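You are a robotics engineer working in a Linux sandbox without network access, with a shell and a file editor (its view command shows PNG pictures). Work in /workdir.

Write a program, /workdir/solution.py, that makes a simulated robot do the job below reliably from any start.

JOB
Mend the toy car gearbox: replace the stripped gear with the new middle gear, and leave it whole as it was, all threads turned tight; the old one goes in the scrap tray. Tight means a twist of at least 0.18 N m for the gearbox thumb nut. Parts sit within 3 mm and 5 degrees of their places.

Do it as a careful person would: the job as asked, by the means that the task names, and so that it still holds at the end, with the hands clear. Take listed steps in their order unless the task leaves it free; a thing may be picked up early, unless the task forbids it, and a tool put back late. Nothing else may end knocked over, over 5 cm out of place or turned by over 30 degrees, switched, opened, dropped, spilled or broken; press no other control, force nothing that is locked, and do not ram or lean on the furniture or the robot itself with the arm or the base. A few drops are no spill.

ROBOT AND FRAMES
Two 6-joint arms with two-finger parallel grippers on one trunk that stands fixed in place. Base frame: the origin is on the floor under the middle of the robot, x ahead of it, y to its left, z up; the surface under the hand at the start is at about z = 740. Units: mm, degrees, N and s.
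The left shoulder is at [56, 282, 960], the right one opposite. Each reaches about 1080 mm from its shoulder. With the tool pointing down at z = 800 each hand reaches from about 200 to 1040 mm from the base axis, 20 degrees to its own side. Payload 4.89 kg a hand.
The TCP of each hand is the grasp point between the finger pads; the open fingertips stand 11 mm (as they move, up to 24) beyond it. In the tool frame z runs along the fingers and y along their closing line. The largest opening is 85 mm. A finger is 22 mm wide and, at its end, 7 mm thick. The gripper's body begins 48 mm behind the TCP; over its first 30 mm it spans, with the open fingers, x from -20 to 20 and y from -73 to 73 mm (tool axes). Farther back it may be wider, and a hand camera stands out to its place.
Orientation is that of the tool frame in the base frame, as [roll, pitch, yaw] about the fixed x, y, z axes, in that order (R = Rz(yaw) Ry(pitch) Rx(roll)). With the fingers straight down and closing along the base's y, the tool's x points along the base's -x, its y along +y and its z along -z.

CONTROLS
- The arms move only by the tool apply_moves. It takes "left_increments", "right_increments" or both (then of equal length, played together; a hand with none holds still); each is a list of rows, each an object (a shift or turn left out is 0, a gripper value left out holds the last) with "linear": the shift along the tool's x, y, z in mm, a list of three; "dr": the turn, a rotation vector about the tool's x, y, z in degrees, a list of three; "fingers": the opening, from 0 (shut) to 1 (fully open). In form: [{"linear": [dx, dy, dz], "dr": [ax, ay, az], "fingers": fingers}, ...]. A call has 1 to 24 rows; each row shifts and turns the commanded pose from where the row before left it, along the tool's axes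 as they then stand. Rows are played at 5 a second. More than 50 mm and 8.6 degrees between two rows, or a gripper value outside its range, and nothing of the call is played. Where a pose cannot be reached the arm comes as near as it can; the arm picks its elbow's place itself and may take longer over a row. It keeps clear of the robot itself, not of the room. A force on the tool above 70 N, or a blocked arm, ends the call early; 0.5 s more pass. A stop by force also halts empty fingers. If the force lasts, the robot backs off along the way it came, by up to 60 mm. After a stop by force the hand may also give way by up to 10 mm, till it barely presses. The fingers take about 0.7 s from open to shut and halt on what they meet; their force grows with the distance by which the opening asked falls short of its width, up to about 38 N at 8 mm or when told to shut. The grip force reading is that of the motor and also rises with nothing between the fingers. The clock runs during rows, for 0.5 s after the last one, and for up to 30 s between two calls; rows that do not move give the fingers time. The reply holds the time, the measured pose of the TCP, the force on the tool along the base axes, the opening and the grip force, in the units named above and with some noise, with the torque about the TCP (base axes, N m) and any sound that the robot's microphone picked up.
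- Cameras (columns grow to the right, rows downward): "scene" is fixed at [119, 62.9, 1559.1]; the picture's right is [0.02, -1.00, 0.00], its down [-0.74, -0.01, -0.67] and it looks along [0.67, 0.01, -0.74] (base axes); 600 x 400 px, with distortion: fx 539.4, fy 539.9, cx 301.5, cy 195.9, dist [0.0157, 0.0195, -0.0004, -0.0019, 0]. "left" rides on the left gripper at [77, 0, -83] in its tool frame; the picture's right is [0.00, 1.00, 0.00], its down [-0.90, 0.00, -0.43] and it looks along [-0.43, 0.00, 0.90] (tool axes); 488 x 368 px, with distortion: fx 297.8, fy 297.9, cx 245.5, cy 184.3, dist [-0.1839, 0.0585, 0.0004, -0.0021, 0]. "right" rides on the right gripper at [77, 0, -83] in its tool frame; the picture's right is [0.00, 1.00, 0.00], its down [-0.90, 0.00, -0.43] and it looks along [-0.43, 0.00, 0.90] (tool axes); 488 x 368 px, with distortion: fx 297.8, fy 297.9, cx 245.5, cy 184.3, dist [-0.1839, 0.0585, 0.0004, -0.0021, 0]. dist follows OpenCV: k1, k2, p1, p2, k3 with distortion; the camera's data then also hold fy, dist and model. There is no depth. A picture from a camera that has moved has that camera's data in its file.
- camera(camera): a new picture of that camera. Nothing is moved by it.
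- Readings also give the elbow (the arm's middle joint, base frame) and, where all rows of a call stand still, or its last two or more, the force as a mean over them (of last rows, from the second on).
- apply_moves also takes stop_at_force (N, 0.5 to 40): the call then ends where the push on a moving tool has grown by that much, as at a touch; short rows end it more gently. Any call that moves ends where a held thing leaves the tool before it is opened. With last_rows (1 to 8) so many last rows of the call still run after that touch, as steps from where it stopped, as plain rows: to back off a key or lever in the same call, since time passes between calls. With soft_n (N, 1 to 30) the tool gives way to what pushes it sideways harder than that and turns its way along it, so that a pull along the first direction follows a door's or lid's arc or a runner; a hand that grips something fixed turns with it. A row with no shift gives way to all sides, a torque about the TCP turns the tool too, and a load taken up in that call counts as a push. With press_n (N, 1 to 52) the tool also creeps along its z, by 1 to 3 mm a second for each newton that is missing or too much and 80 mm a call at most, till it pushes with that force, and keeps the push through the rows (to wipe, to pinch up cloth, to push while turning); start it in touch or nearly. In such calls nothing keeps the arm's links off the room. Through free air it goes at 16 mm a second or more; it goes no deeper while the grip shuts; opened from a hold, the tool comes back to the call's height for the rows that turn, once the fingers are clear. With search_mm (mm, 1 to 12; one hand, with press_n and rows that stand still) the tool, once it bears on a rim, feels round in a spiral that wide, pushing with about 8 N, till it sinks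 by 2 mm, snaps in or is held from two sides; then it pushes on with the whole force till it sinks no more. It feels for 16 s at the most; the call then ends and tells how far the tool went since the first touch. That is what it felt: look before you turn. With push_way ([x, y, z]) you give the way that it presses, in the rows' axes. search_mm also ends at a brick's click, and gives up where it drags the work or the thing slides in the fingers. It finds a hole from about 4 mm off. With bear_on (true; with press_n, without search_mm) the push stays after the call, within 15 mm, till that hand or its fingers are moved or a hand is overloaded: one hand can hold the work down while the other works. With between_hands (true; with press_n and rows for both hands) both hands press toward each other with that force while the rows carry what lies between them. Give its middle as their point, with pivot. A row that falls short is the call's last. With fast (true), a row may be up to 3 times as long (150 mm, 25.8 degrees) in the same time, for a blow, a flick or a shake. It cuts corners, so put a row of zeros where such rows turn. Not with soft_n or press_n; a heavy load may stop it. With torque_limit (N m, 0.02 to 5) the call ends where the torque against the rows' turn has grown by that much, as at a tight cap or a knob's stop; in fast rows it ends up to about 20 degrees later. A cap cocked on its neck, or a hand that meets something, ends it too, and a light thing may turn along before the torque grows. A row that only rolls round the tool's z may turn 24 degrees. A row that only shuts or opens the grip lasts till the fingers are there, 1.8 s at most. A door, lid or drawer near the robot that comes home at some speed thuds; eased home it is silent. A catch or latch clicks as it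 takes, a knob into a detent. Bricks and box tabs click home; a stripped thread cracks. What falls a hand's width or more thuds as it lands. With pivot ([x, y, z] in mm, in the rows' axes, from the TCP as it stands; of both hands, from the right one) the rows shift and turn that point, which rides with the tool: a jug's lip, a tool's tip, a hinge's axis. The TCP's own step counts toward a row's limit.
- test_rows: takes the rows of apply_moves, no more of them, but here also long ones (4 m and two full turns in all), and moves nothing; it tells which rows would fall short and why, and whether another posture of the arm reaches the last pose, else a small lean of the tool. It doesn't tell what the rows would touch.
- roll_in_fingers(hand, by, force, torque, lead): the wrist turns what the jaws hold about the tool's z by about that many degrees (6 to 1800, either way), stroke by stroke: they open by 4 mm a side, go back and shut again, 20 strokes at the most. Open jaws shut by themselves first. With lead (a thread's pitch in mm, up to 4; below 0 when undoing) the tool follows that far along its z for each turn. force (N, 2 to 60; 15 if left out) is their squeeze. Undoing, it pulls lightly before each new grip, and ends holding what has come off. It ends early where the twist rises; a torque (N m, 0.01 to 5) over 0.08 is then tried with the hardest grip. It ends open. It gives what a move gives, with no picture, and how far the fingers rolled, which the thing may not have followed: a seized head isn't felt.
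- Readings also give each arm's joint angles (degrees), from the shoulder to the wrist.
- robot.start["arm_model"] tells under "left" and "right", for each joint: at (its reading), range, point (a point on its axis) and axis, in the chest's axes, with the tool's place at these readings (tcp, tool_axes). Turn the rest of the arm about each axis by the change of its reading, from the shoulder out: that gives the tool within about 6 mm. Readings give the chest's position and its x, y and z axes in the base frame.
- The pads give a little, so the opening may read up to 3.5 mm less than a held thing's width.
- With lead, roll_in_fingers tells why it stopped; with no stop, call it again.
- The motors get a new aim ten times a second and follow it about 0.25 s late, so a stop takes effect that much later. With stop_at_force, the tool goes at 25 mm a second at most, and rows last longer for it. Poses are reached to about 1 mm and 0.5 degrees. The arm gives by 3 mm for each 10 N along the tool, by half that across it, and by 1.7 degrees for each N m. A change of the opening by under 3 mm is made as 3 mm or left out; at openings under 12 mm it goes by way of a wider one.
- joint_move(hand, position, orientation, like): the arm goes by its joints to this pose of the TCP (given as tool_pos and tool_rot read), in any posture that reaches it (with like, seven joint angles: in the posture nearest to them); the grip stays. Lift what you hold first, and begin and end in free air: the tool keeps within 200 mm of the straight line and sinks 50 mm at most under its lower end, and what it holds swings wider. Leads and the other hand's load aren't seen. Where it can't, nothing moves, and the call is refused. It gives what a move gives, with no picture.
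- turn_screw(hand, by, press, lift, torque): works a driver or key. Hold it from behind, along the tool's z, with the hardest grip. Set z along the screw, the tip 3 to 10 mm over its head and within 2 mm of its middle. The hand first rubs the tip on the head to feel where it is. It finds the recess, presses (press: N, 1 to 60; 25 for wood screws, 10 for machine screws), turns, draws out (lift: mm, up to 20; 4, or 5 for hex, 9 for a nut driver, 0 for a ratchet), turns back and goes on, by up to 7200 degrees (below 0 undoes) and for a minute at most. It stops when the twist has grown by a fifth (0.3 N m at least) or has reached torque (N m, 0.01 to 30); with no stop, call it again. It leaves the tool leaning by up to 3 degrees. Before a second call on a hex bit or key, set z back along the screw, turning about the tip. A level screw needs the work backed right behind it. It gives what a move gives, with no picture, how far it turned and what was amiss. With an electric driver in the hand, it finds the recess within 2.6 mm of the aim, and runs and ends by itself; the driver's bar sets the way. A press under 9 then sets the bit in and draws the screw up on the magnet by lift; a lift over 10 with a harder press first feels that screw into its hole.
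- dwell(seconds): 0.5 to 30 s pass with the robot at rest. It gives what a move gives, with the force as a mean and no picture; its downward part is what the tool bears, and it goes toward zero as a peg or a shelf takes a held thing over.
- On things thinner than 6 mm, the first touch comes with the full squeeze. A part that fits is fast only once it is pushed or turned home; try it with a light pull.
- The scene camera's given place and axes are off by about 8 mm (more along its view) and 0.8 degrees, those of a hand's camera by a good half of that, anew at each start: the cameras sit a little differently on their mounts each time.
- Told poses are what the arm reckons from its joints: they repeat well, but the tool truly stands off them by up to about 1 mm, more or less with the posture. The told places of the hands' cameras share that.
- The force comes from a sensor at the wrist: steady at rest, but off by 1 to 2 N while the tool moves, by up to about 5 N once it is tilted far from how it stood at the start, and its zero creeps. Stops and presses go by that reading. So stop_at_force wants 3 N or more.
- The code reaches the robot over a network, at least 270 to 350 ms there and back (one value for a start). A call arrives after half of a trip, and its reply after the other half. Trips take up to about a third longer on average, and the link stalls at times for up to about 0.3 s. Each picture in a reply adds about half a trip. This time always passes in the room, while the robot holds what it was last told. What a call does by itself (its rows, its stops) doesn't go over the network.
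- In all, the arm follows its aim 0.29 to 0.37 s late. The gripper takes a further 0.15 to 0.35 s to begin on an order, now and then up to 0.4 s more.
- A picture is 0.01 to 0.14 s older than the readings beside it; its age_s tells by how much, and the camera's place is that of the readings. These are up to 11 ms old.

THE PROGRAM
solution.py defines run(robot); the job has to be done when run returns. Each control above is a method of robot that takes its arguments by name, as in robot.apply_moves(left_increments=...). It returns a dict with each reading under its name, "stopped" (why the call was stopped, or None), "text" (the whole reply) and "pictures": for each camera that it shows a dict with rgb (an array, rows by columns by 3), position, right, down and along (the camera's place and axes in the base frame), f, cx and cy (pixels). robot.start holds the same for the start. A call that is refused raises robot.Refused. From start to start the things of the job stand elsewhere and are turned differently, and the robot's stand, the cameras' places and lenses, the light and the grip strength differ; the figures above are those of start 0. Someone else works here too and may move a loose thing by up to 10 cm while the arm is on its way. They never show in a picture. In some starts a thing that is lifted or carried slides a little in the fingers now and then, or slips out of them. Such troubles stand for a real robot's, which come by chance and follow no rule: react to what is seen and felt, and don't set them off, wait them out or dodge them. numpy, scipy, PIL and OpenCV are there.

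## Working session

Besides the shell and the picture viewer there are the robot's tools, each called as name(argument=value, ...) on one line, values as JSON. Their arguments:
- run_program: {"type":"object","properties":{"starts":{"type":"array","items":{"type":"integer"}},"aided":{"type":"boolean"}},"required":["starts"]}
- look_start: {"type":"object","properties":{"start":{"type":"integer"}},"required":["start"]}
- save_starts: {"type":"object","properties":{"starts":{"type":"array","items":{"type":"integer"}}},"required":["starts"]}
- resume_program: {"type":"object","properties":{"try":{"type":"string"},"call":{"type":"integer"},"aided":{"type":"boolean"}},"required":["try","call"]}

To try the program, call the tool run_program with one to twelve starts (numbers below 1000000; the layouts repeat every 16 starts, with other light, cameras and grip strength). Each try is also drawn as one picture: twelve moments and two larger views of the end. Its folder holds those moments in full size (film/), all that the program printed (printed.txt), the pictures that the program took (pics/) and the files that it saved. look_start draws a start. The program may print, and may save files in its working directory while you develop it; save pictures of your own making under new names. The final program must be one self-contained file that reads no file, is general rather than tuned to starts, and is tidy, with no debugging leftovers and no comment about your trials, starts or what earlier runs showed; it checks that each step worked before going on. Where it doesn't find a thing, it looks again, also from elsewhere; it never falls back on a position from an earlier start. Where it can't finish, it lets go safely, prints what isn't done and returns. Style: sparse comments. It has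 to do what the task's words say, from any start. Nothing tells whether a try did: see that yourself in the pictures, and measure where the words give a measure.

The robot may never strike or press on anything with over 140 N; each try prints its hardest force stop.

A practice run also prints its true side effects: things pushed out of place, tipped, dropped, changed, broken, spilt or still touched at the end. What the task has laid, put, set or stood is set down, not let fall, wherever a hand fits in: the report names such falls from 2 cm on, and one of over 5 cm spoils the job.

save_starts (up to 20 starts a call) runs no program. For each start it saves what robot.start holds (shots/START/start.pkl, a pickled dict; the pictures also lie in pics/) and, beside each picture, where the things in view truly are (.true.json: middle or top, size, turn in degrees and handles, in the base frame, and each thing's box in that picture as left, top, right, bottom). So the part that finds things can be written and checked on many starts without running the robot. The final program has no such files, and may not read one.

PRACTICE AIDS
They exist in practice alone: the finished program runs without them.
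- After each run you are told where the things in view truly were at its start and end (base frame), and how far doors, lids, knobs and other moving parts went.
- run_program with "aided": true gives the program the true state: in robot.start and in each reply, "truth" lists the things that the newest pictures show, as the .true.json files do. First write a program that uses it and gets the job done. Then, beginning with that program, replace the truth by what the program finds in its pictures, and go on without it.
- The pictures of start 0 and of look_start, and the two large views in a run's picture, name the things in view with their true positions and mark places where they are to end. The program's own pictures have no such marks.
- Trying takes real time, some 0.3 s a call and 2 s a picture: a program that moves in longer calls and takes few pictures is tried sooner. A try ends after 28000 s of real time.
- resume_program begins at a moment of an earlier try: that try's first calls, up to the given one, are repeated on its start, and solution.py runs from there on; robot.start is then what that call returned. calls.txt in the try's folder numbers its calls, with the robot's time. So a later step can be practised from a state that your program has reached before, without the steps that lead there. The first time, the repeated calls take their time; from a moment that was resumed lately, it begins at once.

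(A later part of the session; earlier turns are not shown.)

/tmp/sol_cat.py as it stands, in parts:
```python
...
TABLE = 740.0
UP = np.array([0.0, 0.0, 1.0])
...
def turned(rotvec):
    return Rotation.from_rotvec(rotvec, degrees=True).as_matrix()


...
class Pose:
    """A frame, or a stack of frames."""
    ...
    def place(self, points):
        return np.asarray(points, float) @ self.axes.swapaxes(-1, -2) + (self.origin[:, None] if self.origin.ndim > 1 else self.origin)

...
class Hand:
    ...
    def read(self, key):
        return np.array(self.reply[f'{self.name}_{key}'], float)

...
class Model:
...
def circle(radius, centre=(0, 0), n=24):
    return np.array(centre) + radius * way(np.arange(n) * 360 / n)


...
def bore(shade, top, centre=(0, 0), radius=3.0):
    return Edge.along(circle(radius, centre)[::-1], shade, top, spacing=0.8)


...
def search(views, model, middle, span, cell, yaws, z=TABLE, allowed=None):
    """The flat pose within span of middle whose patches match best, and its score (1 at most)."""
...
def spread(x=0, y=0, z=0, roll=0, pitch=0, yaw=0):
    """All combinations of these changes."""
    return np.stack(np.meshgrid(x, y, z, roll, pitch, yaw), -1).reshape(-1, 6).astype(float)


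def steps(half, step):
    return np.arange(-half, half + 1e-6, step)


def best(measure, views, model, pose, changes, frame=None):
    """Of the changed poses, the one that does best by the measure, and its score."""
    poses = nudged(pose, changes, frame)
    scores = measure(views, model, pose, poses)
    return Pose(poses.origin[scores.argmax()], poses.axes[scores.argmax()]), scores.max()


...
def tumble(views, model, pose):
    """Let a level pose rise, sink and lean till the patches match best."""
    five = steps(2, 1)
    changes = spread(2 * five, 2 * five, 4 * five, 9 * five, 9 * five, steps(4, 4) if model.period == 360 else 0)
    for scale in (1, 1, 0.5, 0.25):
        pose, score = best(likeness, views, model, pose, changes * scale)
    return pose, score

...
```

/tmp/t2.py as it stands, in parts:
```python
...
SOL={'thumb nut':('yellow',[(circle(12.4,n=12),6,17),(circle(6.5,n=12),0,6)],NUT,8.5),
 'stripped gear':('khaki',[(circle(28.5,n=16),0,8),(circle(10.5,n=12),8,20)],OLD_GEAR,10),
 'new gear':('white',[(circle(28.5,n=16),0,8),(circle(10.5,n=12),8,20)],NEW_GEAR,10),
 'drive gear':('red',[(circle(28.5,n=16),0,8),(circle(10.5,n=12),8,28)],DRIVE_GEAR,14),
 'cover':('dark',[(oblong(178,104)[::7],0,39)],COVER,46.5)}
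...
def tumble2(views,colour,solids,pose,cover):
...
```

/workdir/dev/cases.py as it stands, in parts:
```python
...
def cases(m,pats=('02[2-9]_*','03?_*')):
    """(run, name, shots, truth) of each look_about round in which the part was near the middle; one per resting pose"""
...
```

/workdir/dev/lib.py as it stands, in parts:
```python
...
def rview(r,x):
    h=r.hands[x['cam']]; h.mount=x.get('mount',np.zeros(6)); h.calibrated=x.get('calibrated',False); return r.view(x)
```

```bash
cd /workdir && cat > /tmp/t3.py <<'E'
import sys,time; sys.path.insert(0,'/workdir/dev')
src=open('/tmp/t2.py').read().split('ims=[]\nfor r,d')[0]; exec(src)
R=float(sys.argv[3]) if len(sys.argv)>3 else 28.5
for k in ('stripped gear',): SOL[k][1][0]=(circle(R,n=16),0,8)
for r,d,name,g,t in cases(m):
    if sys.argv[1] not in name or 60<t['tilt']<120: continue
    colour,solids,model,cz=SOL[name]; V=[rview(r,x) for x in g]
    c0=np.array(t['centre']); yaws=t['yaw']+steps(30,3) if name=='cover' else [0]
    p0,s0=max((search(V,model,c0+[3,-4,0],30,2,yaws,z) for z in TABLE+np.arange(0,55,9)),key=lambda h:h[1])
    p,s=tumble2(V,colour,solids,p0,name=='cover'); po=tumble(V,model,p0)[0]
    o,a,b=solids[0]; mid=UP*(a+b)/2
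    if p.tilt>90: p=p@Pose(2*mid,turned([180,0,0]))
    top=max(s[2] for s in solids); out=[]
    if name!='cover':
      for q in (p,po):
        out.append([round(best(contrast,V,Model([bore(colour,z)],[]),q,spread(steps(6,0.75),steps(6,0.75)))[1]) for z in (top,a+b)])
    cc=cz if t['tilt']<90 else a+b-cz
    print('%s %-8s true t%3d | new t%3d err %s | old t%3d err %s'%(d,name[:8],t['tilt'],p.tilt,np.round(p.place([0,0,cc])-c0).astype(int),po.tilt,np.round(po.place([0,0,cc])-c0).astype(int)),out)
E
(python3 /tmp/t3.py nut; python3 /tmp/t3.py cover) > /tmp/o1 & python3 /tmp/t3.py gear 0.7 27.3 > /tmp/o2; wait; cat /tmp/o1 /tmp/o2
```

```text
024_start0 thumb nu true t  0 | new t  7 err [-1 -1  2] | old t 12 err [0 0 4] [[62, 15], [53, 15]]
024_start0 thumb nu true t  0 | new t  0 err [0 0 2] | old t  0 err [0 0 4] [[62, 16], [54, 14]]
024_start5 thumb nu true t  0 | new t  6 err [0 0 0] | old t  3 err [-1  0  3] [[63, 21], [47, 14]]
024_start5 thumb nu true t  9 | new t 14 err [-1  0  0] | old t  5 err [-1  0  3] [[63, 26], [48, 14]]
024_start6 thumb nu true t 34 | new t 22 err [ 3 -1  0] | old t 39 err [ 3 -3  9] [[49, 31], [20, 18]]
024_start6 thumb nu true t  0 | new t 36 err [-1  2  3] | old t  2 err [0 0 5] [[62, 32], [44, 17]]
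024_start10 thumb nu true t  0 | new t  1 err [ 1 -1  1] | old t  6 err [1 0 3] [[62, 36], [58, 20]]
024_start13 thumb nu true t  0 | new t 18 err [-1 -1  1] | old t  6 err [-1  0  2] [[62, 24], [58, 17]]
024_start13 thumb nu true t  0 | new t  4 err [ 1 -1  1] | old t  7 err [ 0 -1  2] [[60, 24], [56, 22]]
024_start13 thumb nu true t  0 | new t  9 err [0 0 1] | old t  2 err [0 0 3] [[62, 32], [56, 20]]
024_start15 thumb nu true t 44 | new t 44 err [-1  0  0] | old t  2 err [ 0  0 -2] [[47, 39], [44, 25]]
027_start125 thumb nu true t  0 | new t 21 err [0 0 3] | old t  4 err [0 0 6] [[63, 32], [45, 13]]
027_start125 thumb nu true t  0 | new t 29 err [-1  0  3] | old t  9 err [ 0 -1  6] [[62, 23], [31, 13]]
027_start125 thumb nu true t  0 | new t 37 err [-1  0  3] | old t  7 err [ 0 -1  5] [[64, 46], [52, 15]]
024_start0 cover    true t 13 | new t 16 err [ 1 -3  0] | old t 14 err [-1  1  2] []
024_start0 cover    true t 13 | new t 17 err [ 6 -3  4] | old t 12 err [4 3 1] []
024_start1 cover    true t 12 | new t 13 err [ 3 -3 -1] | old t 11 err [-6  1  0] []
024_start2 cover    true t  0 | new t  7 err [-3  2  6] | old t  3 err [-6 -1  2] []
024_start5 cover    true t  0 | new t  2 err [1 0 1] | old t  4 err [-4 -6 -4] []
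024_start5 cover    true t 10 | new t 10 err [-1  0  0] | old t  8 err [ 0  0 -2] []
023_start5 cover    true t  0 | new t  1 err [-1 -1  1] | old t 14 err [7 4 4] []
024_start10 cover    true t 21 | new t 20 err [-2  0  0] | old t 10 err [ 0 -8  0] []
024_start10 cover    true t  0 | new t  0 err [ 1 -1  1] | old t  5 err [-4  4 -1] []
025_start107 cover    true t  0 | new t  4 err [-3 -1  2] | old t  6 err [7 1 4] []
027_start116 cover    true t  0 | new t  2 err [-2 -1  1] | old t  5 err [ 0  3 -4] []
027_start123 cover    true t  0 | new t  7 err [-4  2 -1] | old t  7 err [-8  0 -3] []
027_start123 cover    true t  0 | new t  1 err [-2  0  0] | old t  3 err [-3 -4 -4] []
027_start123 cover    true t 22 | new t 22 err [-3  2 -2] | old t 20 err [0 4 1] []
027_start124 cover    true t  3 | new t  9 err [-10  -1   9] | old t 11 err [-5 -7  3] []
027_start124 cover    true t  3 | new t 10 err [-11   4  10] | old t  7 err [-7 -4  1] []
027_start126 cover    true t 12 | new t 11 err [ 0 -1  0] | old t 10 err [-8 -2  0] []
027_start128 cover    true t  0 | new t  0 err [-1 -1  0] | old t  0 err [-6  0 -2] []
027_start128 cover    true t 14 | new t 13 err [1 0 1] | old t 13 err [-3  2 -6] []
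027_start131 cover    true t 14 | new t 15 err [ 2  1 -1] | old t 16 err [-4  1  6] []
027_start131 cover    true t  0 | new t  2 err [2 0 0] | old t  4 err [-1  9 -4] []
023_start0 stripped true t  0 | new t 15 err [ 0 -3  1] | old t 13 err [ 0 -3 -1] [[69, 33], [69, 40]]
024_start0 drive ge true t 16 | new t 21 err [0 2 0] | old t 15 err [0 0 2] [[55, 14], [56, 17]]
024_start0 stripped true t 21 | new t 19 err [-1  0 -1] | old t 22 err [-1  3 -2] [[69, 35], [69, 40]]
024_start0 drive ge true t 47 | new t 45 err [0 0 0] | old t 36 err [ 0 -1  1] [[19, 15], [19, 14]]
024_start2 drive ge true t  0 | new t  8 err [-2  1 -2] | old t  6 err [-2  1  0] [[53, 20], [54, 19]]
022_start3 stripped true t  0 | new t 18 err [ 2 -3 12] | old t 15 err [ 0 -3 10] [[69, 38], [67, 43]]
022_start3 stripped true t  0 | new t 16 err [ 0 -2  0] | old t 13 err [ 0 -2 -2] [[69, 32], [69, 40]]
022_start3 stripped true t  0 | new t 17 err [ 2 -2  1] | old t 13 err [ 2 -2 -1] [[69, 40], [69, 44]]
024_start3 stripped true t180 | new t  7 err [-2  2  2] | old t  7 err [-1  1  1] [[26, 69], [25, 69]]
024_start3 stripped true t180 | new t  9 err [-1  2  2] | old t 10 err [-1  1  4] [[25, 69], [25, 68]]
024_start3 stripped true t180 | new t  2 err [-2  1  2] | old t  5 err [-2  2  2] [[24, 69], [24, 69]]
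024_start3 stripped true t180 | new t  6 err [-1  1  1] | old t  7 err [-1  1  1] [[24, 69], [20, 69]]
023_start3 stripped true t 25 | new t 25 err [0 2 1] | old t 23 err [0 3 1] [[69, 41], [69, 46]]
024_start4 stripped true t  0 | new t  7 err [-2  0 -1] | old t  3 err [ 1  1 -2] [[69, 43], [69, 47]]
024_start5 stripped true t  0 | new t  6 err [-1  3  9] | old t  7 err [1 0 3] [[14, 69], [69, 21]]
023_start5 stripped true t  0 | new t 19 err [ 2 -2  0] | old t 12 err [ 2 -1 -2] [[69, 42], [69, 43]]
024_start7 drive ge true t  0 | new t 10 err [ 2  1 -1] | old t  0 err [0 0 1] [[54, 22], [55, 20]]
023_start9 stripped true t  0 | new t 15 err [2 1 0] | old t 10 err [ 2  1 -1] [[69, 37], [69, 39]]
024_start10 stripped true t 21 | new t 23 err [1 1 0] | old t 23 err [1 0 0] [[69, 28], [69, 27]]
024_start10 stripped true t  0 | new t 19 err [-2 -1 -3] | old t 13 err [ 4  1 -2] [[68, 40], [69, 35]]
023_start11 drive ge true t  0 | new t  4 err [-2  0 -1] | old t  2 err [0 0 0] [[51, 22], [52, 22]]
023_start12 stripped true t  0 | new t 17 err [0 2 0] | old t 17 err [ 2 -4 -1] [[69, 34], [69, 38]]
024_start13 drive ge true t  0 | new t  1 err [-1  0  1] | old t  2 err [-1 -1  1] [[62, 21], [61, 20]]
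024_start13 new gear true t 43 | new t 47 err [1 0 0] | old t 38 err [ 2 -1  0] [[68, 33], [69, 34]]
024_start13 drive ge true t  0 | new t  9 err [-1 -3 -2] | old t  6 err [ 1 -2 -1] [[52, 25], [53, 25]]
024_start15 drive ge true t 15 | new t 19 err [0 0 0] | old t 15 err [-1  0  1] [[55, 18], [56, 18]]
027_start116 stripped true t  0 | new t  2 err [-1  1  2] | old t 11 err [2 2 0] [[38, 33], [38, 33]]
027_start124 stripped true t154 | new t 20 err [-1  0  0] | old t 22 err [-1  0  0] [[25, 69], [24, 69]]
027_start124 stripped true t157 | new t 21 err [-1  0  1] | old t 22 err [-1  2  0] [[26, 69], [25, 69]]
027_start124 stripped true t157 | new t 18 err [-1  0  0] | old t 22 err [-1  2 -1] [[23, 69], [20, 69]]
027_start124 stripped true t180 | new t  9 err [1 0 0] | old t  9 err [ 0  1 -2] [[20, 69], [17, 69]]
027_start124 stripped true t180 | new t  9 err [-1  0  2] | old t  5 err [ 0  0 -1] [[23, 69], [20, 69]]
027_start124 stripped true t180 | new t  6 err [0 0 1] | old t 11 err [ 0 -1  0] [[22, 69], [22, 69]]
027_start124 stripped true t180 | new t  9 err [-1 -1  2] | old t  6 err [1 0 0] [[27, 69], [24, 69]]
027_start124 stripped true t180 | new t  5 err [ 0 -1  0] | old t  8 err [ 0 -1 -1] [[24, 69], [20, 69]]
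027_start126 stripped true t  8 | new t 11 err [ 1 -1  0] | old t 20 err [ 2 -2  0] [[69, 23], [69, 32]]
027_start126 drive ge true t  0 | new t 14 err [-4  0 -1] | old t  7 err [-2  0 -1] [[49, 20], [53, 20]]
027_start128 drive ge true t 60 | new t 62 err [ 0 -1  0] | old t 49 err [0 0 2] [[27, 9], [25, 5]]
027_start128 drive ge true t 51 | new t 53 err [ 1 -1  1] | old t 43 err [-1 -1  1] [[28, 5], [28, 10]]
027_start131 drive ge true t 58 | new t 55 err [0 1 0] | old t 48 err [0 0 2] [[25, 2], [28, 4]]
027_start131 stripped true t 50 | new t 49 err [1 1 3] | old t 42 err [1 0 0] [[64, 40], [67, 43]]
027_start131 stripped true t 37 | new t 35 err [0 1 4] | old t 31 err [0 1 1] [[68, 42], [69, 32]]
027_start131 stripped true t  7 | new t  5 err [0 1 1] | old t  6 err [0 0 1] [[69, 33], [69, 33]]
```

```bash
cd /workdir && wc -l src/*.py && cat dev/build.sh && cat src/a_head.py src/b_hand.py
```

```text
   90 src/a_head.py
  197 src/b_hand.py
   82 src/c_view.py
  122 src/d_models.py
  158 src/e_fit.py
  124 src/f_bench.py
  593 src/g_job.py
   44 src/y_hooks.py
   52 src/z_debug.py
 1462 total
#!/bin/bash
# build.sh final | build.sh [inject probability] [seed]
cd /workdir/src
if [ "$1" = final ]; then cat [a-x]_*.py > ../solution.py; else cat [a-z]_*.py | sed "s/@INJECT@/${1:-0}/; s/@SEED@/${2:-0}/" > ../solution.py; fi
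cd ..; python3 -c "import solution" && wc -l solution.py
"""Replace the stripped middle gear of the toy car gearbox. Units: mm, degrees, N."""
from dataclasses import dataclass

import cv2
import numpy as np
from scipy import ndimage
from scipy.spatial.transform import Rotation

TABLE = 740.0
UP = np.array([0.0, 0.0, 1.0])


class Trouble(Exception):
    """The job cannot go on."""


class Setback(Exception):
    """A step failed and can be tried again."""


def wrap(angle, period=360.0):
    return (angle + period / 2) % period - period / 2


def way(yaw):
    yaw = np.radians(yaw)
    return np.stack([np.cos(yaw), np.sin(yaw)], -1)


def turned(rotvec):
    return Rotation.from_rotvec(rotvec, degrees=True).as_matrix()


def rotvec(axes):
    return Rotation.from_matrix(axes).as_rotvec(degrees=True)


def down(yaw):
    """Axes of a tool that points down, with its camera toward yaw."""
    c, s = way(yaw)
    return np.array([[c, s, 0], [s, -c, 0], [0, 0, -1.0]])


def lean_of(axes):
    """The turn that takes the upright onto the line of these axes' z."""
    z = axes[:, 2] * (1 if axes[2, 2] >= 0 else -1)
    return np.degrees(np.cross(UP, z) / np.sinc(np.arccos(min(z[2], 1)) / np.pi))


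def yaw_of(axes):
    x, y, _ = turned(-lean_of(axes)) @ axes[:, 0]
    return np.degrees(np.arctan2(y, x))


def at(xy, z):
    xy = np.asarray(xy, float)[..., :2]
    return np.concatenate([xy, np.broadcast_to(np.asarray(z, float)[..., None], xy.shape[:-1] + (1,))], -1)


def apart(a, b):
    return np.linalg.norm(np.asarray(a)[..., :2] - np.asarray(b)[..., :2], axis=-1)


@dataclass
class Pose:
    """A frame, or a stack of frames."""
    origin: np.ndarray
    axes: np.ndarray

    @staticmethod
    def flat(xy, yaw, z=TABLE):
        return Pose(at(xy, z), turned(UP * yaw))

    @property
    def yaw(self):
        return yaw_of(self.axes)

    @property
    def tilt(self):
        return np.degrees(np.arccos(np.clip(self.axes[2, 2], -1, 1)))

    def place(self, points):
        return np.asarray(points, float) @ self.axes.swapaxes(-1, -2) + (self.origin[:, None] if self.origin.ndim > 1 else self.origin)

    def inverse(self):
        return Pose(-self.origin @ self.axes, self.axes.T)

    def __matmul__(self, other):
        return Pose(self.place(other.origin), self.axes @ other.axes)



# ---------------------------------------------------------------- arms

UPPER_ARM, FOREARM, WRIST_ASIDE, WRIST_OUT, WRIST_UP, SHOULDER_Z = 425.0, 392.0, 134.0, 100.0, 242.0, 960.0
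WRIST_RANGE = 168.0
STRETCH = 45.0  # reach gained by leaning the tool outward
DIRECTIONS = np.arange(-120, 121, 2.0)
FULL_GAP = 85.0
HOVER = 42.0
GIVE = np.array([0.15, 0.15, 0.3])  # mm per N


class Hand:
    """One arm, pointing down. Rows add to the commanded pose, so that pose is tracked here."""

    def __init__(self, robot, name):
        self.robot, self.name, self.reply = robot, name, robot.start
        self.side = 1 if name == 'left' else -1
        self.base = np.array(robot.start['arm_model'][name]['point'][0][:2], float)
        self.aim, self.aim_axes = self.pose.origin, self.pose.axes
        self.lean = np.zeros(3)
        self.limits = np.full(len(DIRECTIONS), 1000.0)  # reach in each direction that keeps the elbow off tall things
        self.mount = np.zeros(6)  # how the camera sits off its told place
        self.calibrated = False
        self.load = None
        self.idle_force = np.zeros(3)

    def read(self, key):
        return np.array(self.reply[f'{self.name}_{key}'], float)

    @property
    def pose(self):
        return Pose(self.read('tool_pos'), Rotation.from_euler('xyz', self.read('tool_rot'), degrees=True).as_matrix())

    @property
    def yaw(self):
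        return yaw_of(self.aim_axes)

    @property
    def gap(self):
        return float(self.read('finger_gap'))

    @property
    def force(self):
        return self.read('mean force' if f'{self.name}_mean force' in self.reply else 'wrist_force')

    @property
    def push(self):
        """How hard the tool presses down; negative while it pulls up."""
        return self.force[2] - self.idle_force[2]

    @property
    def twist(self):
        return self.read('ft_torque')[2]

    def heading(self, point):
        """Direction of the arm's plane when the tool is at point."""
        d = np.asarray(point)[..., :2] - self.base
        aside = np.arcsin(np.minimum(WRIST_ASIDE / np.linalg.norm(d, axis=-1), 1))
        return np.degrees(np.arctan2(d[..., 1], d[..., 0]) + self.side * aside)

    def wrist(self, point, yaw):
        return wrap(yaw - 180 - self.heading(point))

    def wrist_yaw(self, point, wrist):
        return self.heading(point) + 180 + wrist

    def radius(self, point):
        """How far from its base the arm holds the tool upright, at the point's height and in its direction."""
        out = np.sqrt((UPPER_ARM + FOREARM - 8) ** 2 - (point[..., 2] + WRIST_UP - SHOULDER_Z) ** 2)
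        direction = np.degrees(np.arctan2(point[..., 1] - self.base[1], point[..., 0] - self.base[0]))
        return np.minimum(np.hypot(out + WRIST_OUT, WRIST_ASIDE), np.interp(direction, DIRECTIONS, self.limits))

    def spare(self, point, z=830.0):
        """Reach to spare at point; negative where it is too far or too near."""
        r = apart(point, self.base)
        return np.minimum(self.radius(at(point, z)) - r, r - 300)

    def within_reach(self, point, stretch=0.0):
        d = point[:2] - self.base
        return at(self.base + d * min(1, (self.radius(point) + stretch) / np.linalg.norm(d)), point[2])

    def lean_at(self, point):
        """The tool's lean at point: the one asked for, and outward where the arm is too short."""
        under_wrist = at(point + turned(self.lean) @ UP * WRIST_UP, point[2])
        short = max(apart(under_wrist, self.base) - self.radius(under_wrist) - 3, 0)
        return self.lean + np.cross(at(way(self.heading(point)), 0), UP) * np.degrees(short / WRIST_UP)

    def pose_at(self, point, yaw):
        return Pose(point, turned(self.lean_at(point)) @ down(yaw))

    def underside(self, tool):
        """Points along the bottom of the upper arm, and of the forearm and wrist, for this pose of the tool."""
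        bend = tool.place([0, 0, -WRIST_UP])
        ahead = at(way(self.heading(bend)), 0)
        inward = self.side * np.cross(ahead, UP)
        shoulder = at(self.base, SHOULDER_Z)
        out, up = (bend - shoulder) @ ahead - WRIST_OUT, bend[2] - SHOULDER_Z
        far = np.hypot(out, up)
        rise = np.arctan2(up, out) + np.arccos(min((UPPER_ARM ** 2 + far ** 2 - FOREARM ** 2) / (2 * UPPER_ARM * far), 1))
        elbow = shoulder + UPPER_ARM * (np.cos(rise) * ahead + np.sin(rise) * UP)
        wrist = shoulder + out * ahead + up * UP
        upper = np.vstack([np.linspace(shoulder, elbow, 24) + 138 * inward, np.linspace(elbow, elbow + 138 * inward, 5)])
        lower = np.vstack([np.linspace(elbow, wrist, 20), np.linspace(wrist, wrist + WRIST_ASIDE * inward, 5)])
        belly = [-UP] + [0.9 * d - 0.55 * UP for d in (ahead, -ahead, inward, -inward)]
        return [np.vstack([axis + radius * d for d in belly]) for axis, radius in ((upper, 88), (lower, 58))]

    def play(self, rows, **options):
        """Play rows in as few calls as possible. Returns why the arm stopped early, if it did."""
        for first in range(0, len(rows), 24):
            chunk = rows[first:first + 24]
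            self.reply = self.robot.apply_moves(**{f'{self.name}_increments': chunk}, **options)
            self.track(chunk)
            if self.load and self.gap < self.load.width - 6:
                part = self.unload()
                part.astray = True
                raise Setback(f'the {part.name} slipped out of the fingers')
            if self.reply['stopped']:
                return self.reply['stopped']
        return None

    def unload(self):
        part, self.load = self.load, None
        pose, part.grip = self.pose @ part.grip, None
        part.pose = Pose.flat(pose.origin, pose.yaw)
        return part

    def track(self, rows):
        position, axes = self.pose.origin - GIVE * (self.force - self.idle_force), self.pose.axes
        path = [(self.aim, self.aim_axes)]
        for row in rows:
            p, r = path[-1]
            shift, turn = np.array(row.get('linear', [0, 0, 0])), np.array(row.get('dr', [0, 0, 0]))
            shares = np.linspace(0, 1, 41)[1:] if self.reply['stopped'] else [1]
            path += [(p + r @ shift * k, r @ turned(turn * k)) for k in shares]
        p, r = path[-1]
        if self.reply['stopped']:
            p, r = min(path, key=lambda q: np.linalg.norm(q[0] - position) + np.linalg.norm(rotvec(q[1].T @ axes)))
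        shift, turn = position - p, rotvec(r.T @ axes)
        self.aim = p + shift * (1 if np.linalg.norm(shift) > 2.5 else 0.2)
        self.aim_axes = r @ turned(turn * (1 if np.linalg.norm(turn) > 2.5 else 0.2))

    def go(self, *stops, step=40.0, gap=None, still=1, **options):
        """Straight lines through stops, each a (point, yaw)."""
        p, r, rows = self.aim, self.aim_axes, []
        first = np.r_[p, self.wrist_yaw(p, self.wrist(p, self.yaw)), lean_of(r)]
        for point, yaw in stops:
            wrist = np.clip(self.wrist(point, yaw), -WRIST_RANGE - 4, WRIST_RANGE + 4)
            last = np.r_[point, self.wrist_yaw(point, wrist), self.lean_at(point)]
            n = int(np.ceil(max(np.linalg.norm((last - first)[:3]) / step, np.linalg.norm((last - first)[3:]) / 8, 1e-3)))
            for stop in np.linspace(first, last, n + 1)[1:]:
                q, axes = stop[:3], turned(stop[4:]) @ down(stop[3])
                rows.append({'linear': (r.T @ (q - p)).tolist(), 'dr': rotvec(r.T @ axes).tolist()})
                p, r = q, axes
            first = last
        if gap is not None:
            rows[0]['fingers'] = gap / FULL_GAP
        return self.play(rows + [{}] * still, **options)

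    def shift(self, by, **options):
        return self.go((self.aim + by, self.yaw), **options)

    def feel(self, by, step=2.0):
        """Shift by that much, or till something is touched. An early stop can be noise, so it has to repeat."""
        goal = self.aim + by
        for _ in range(2):
            stopped = self.go((goal, self.yaw), step=step, still=2, stop_at_force=4)
            if not stopped or np.linalg.norm(goal - self.aim) < 8:
                break
        return stopped

    def steer(self, grip, target):
        """Bring what sits at grip in the tool's frame over the target pose, correcting by the readings."""
        for gain in (1, 1, 0.6):
            now = self.pose @ grip
            turn = wrap(target.yaw - now.yaw)
            if apart(now.origin, target.origin) < 0.35 and abs(turn) < 0.3:
                break
            aim = at(target.origin + turned(UP * turn) @ (self.aim - now.origin), self.aim[2])
            self.go((self.aim + gain * (aim - self.aim), self.yaw + gain * turn), step=10)

    def look(self):
        return View(self, self.robot.camera(camera=self.name)['pictures'][self.name])

    def fingers(self, gap):
        self.play([{'fingers': gap / FULL_GAP}, {}, {}])

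    def release(self, gap):
        self.fingers(gap)
        self.shift(UP * HOVER, step=15)


def roll_rows(angle, step=24.0):
    """Rows that turn the tool clockwise as seen from above."""
    n = int(np.ceil(abs(angle) / step))
    return [{'dr': [0, 0, float(angle / n)]} for _ in range(n)]
```

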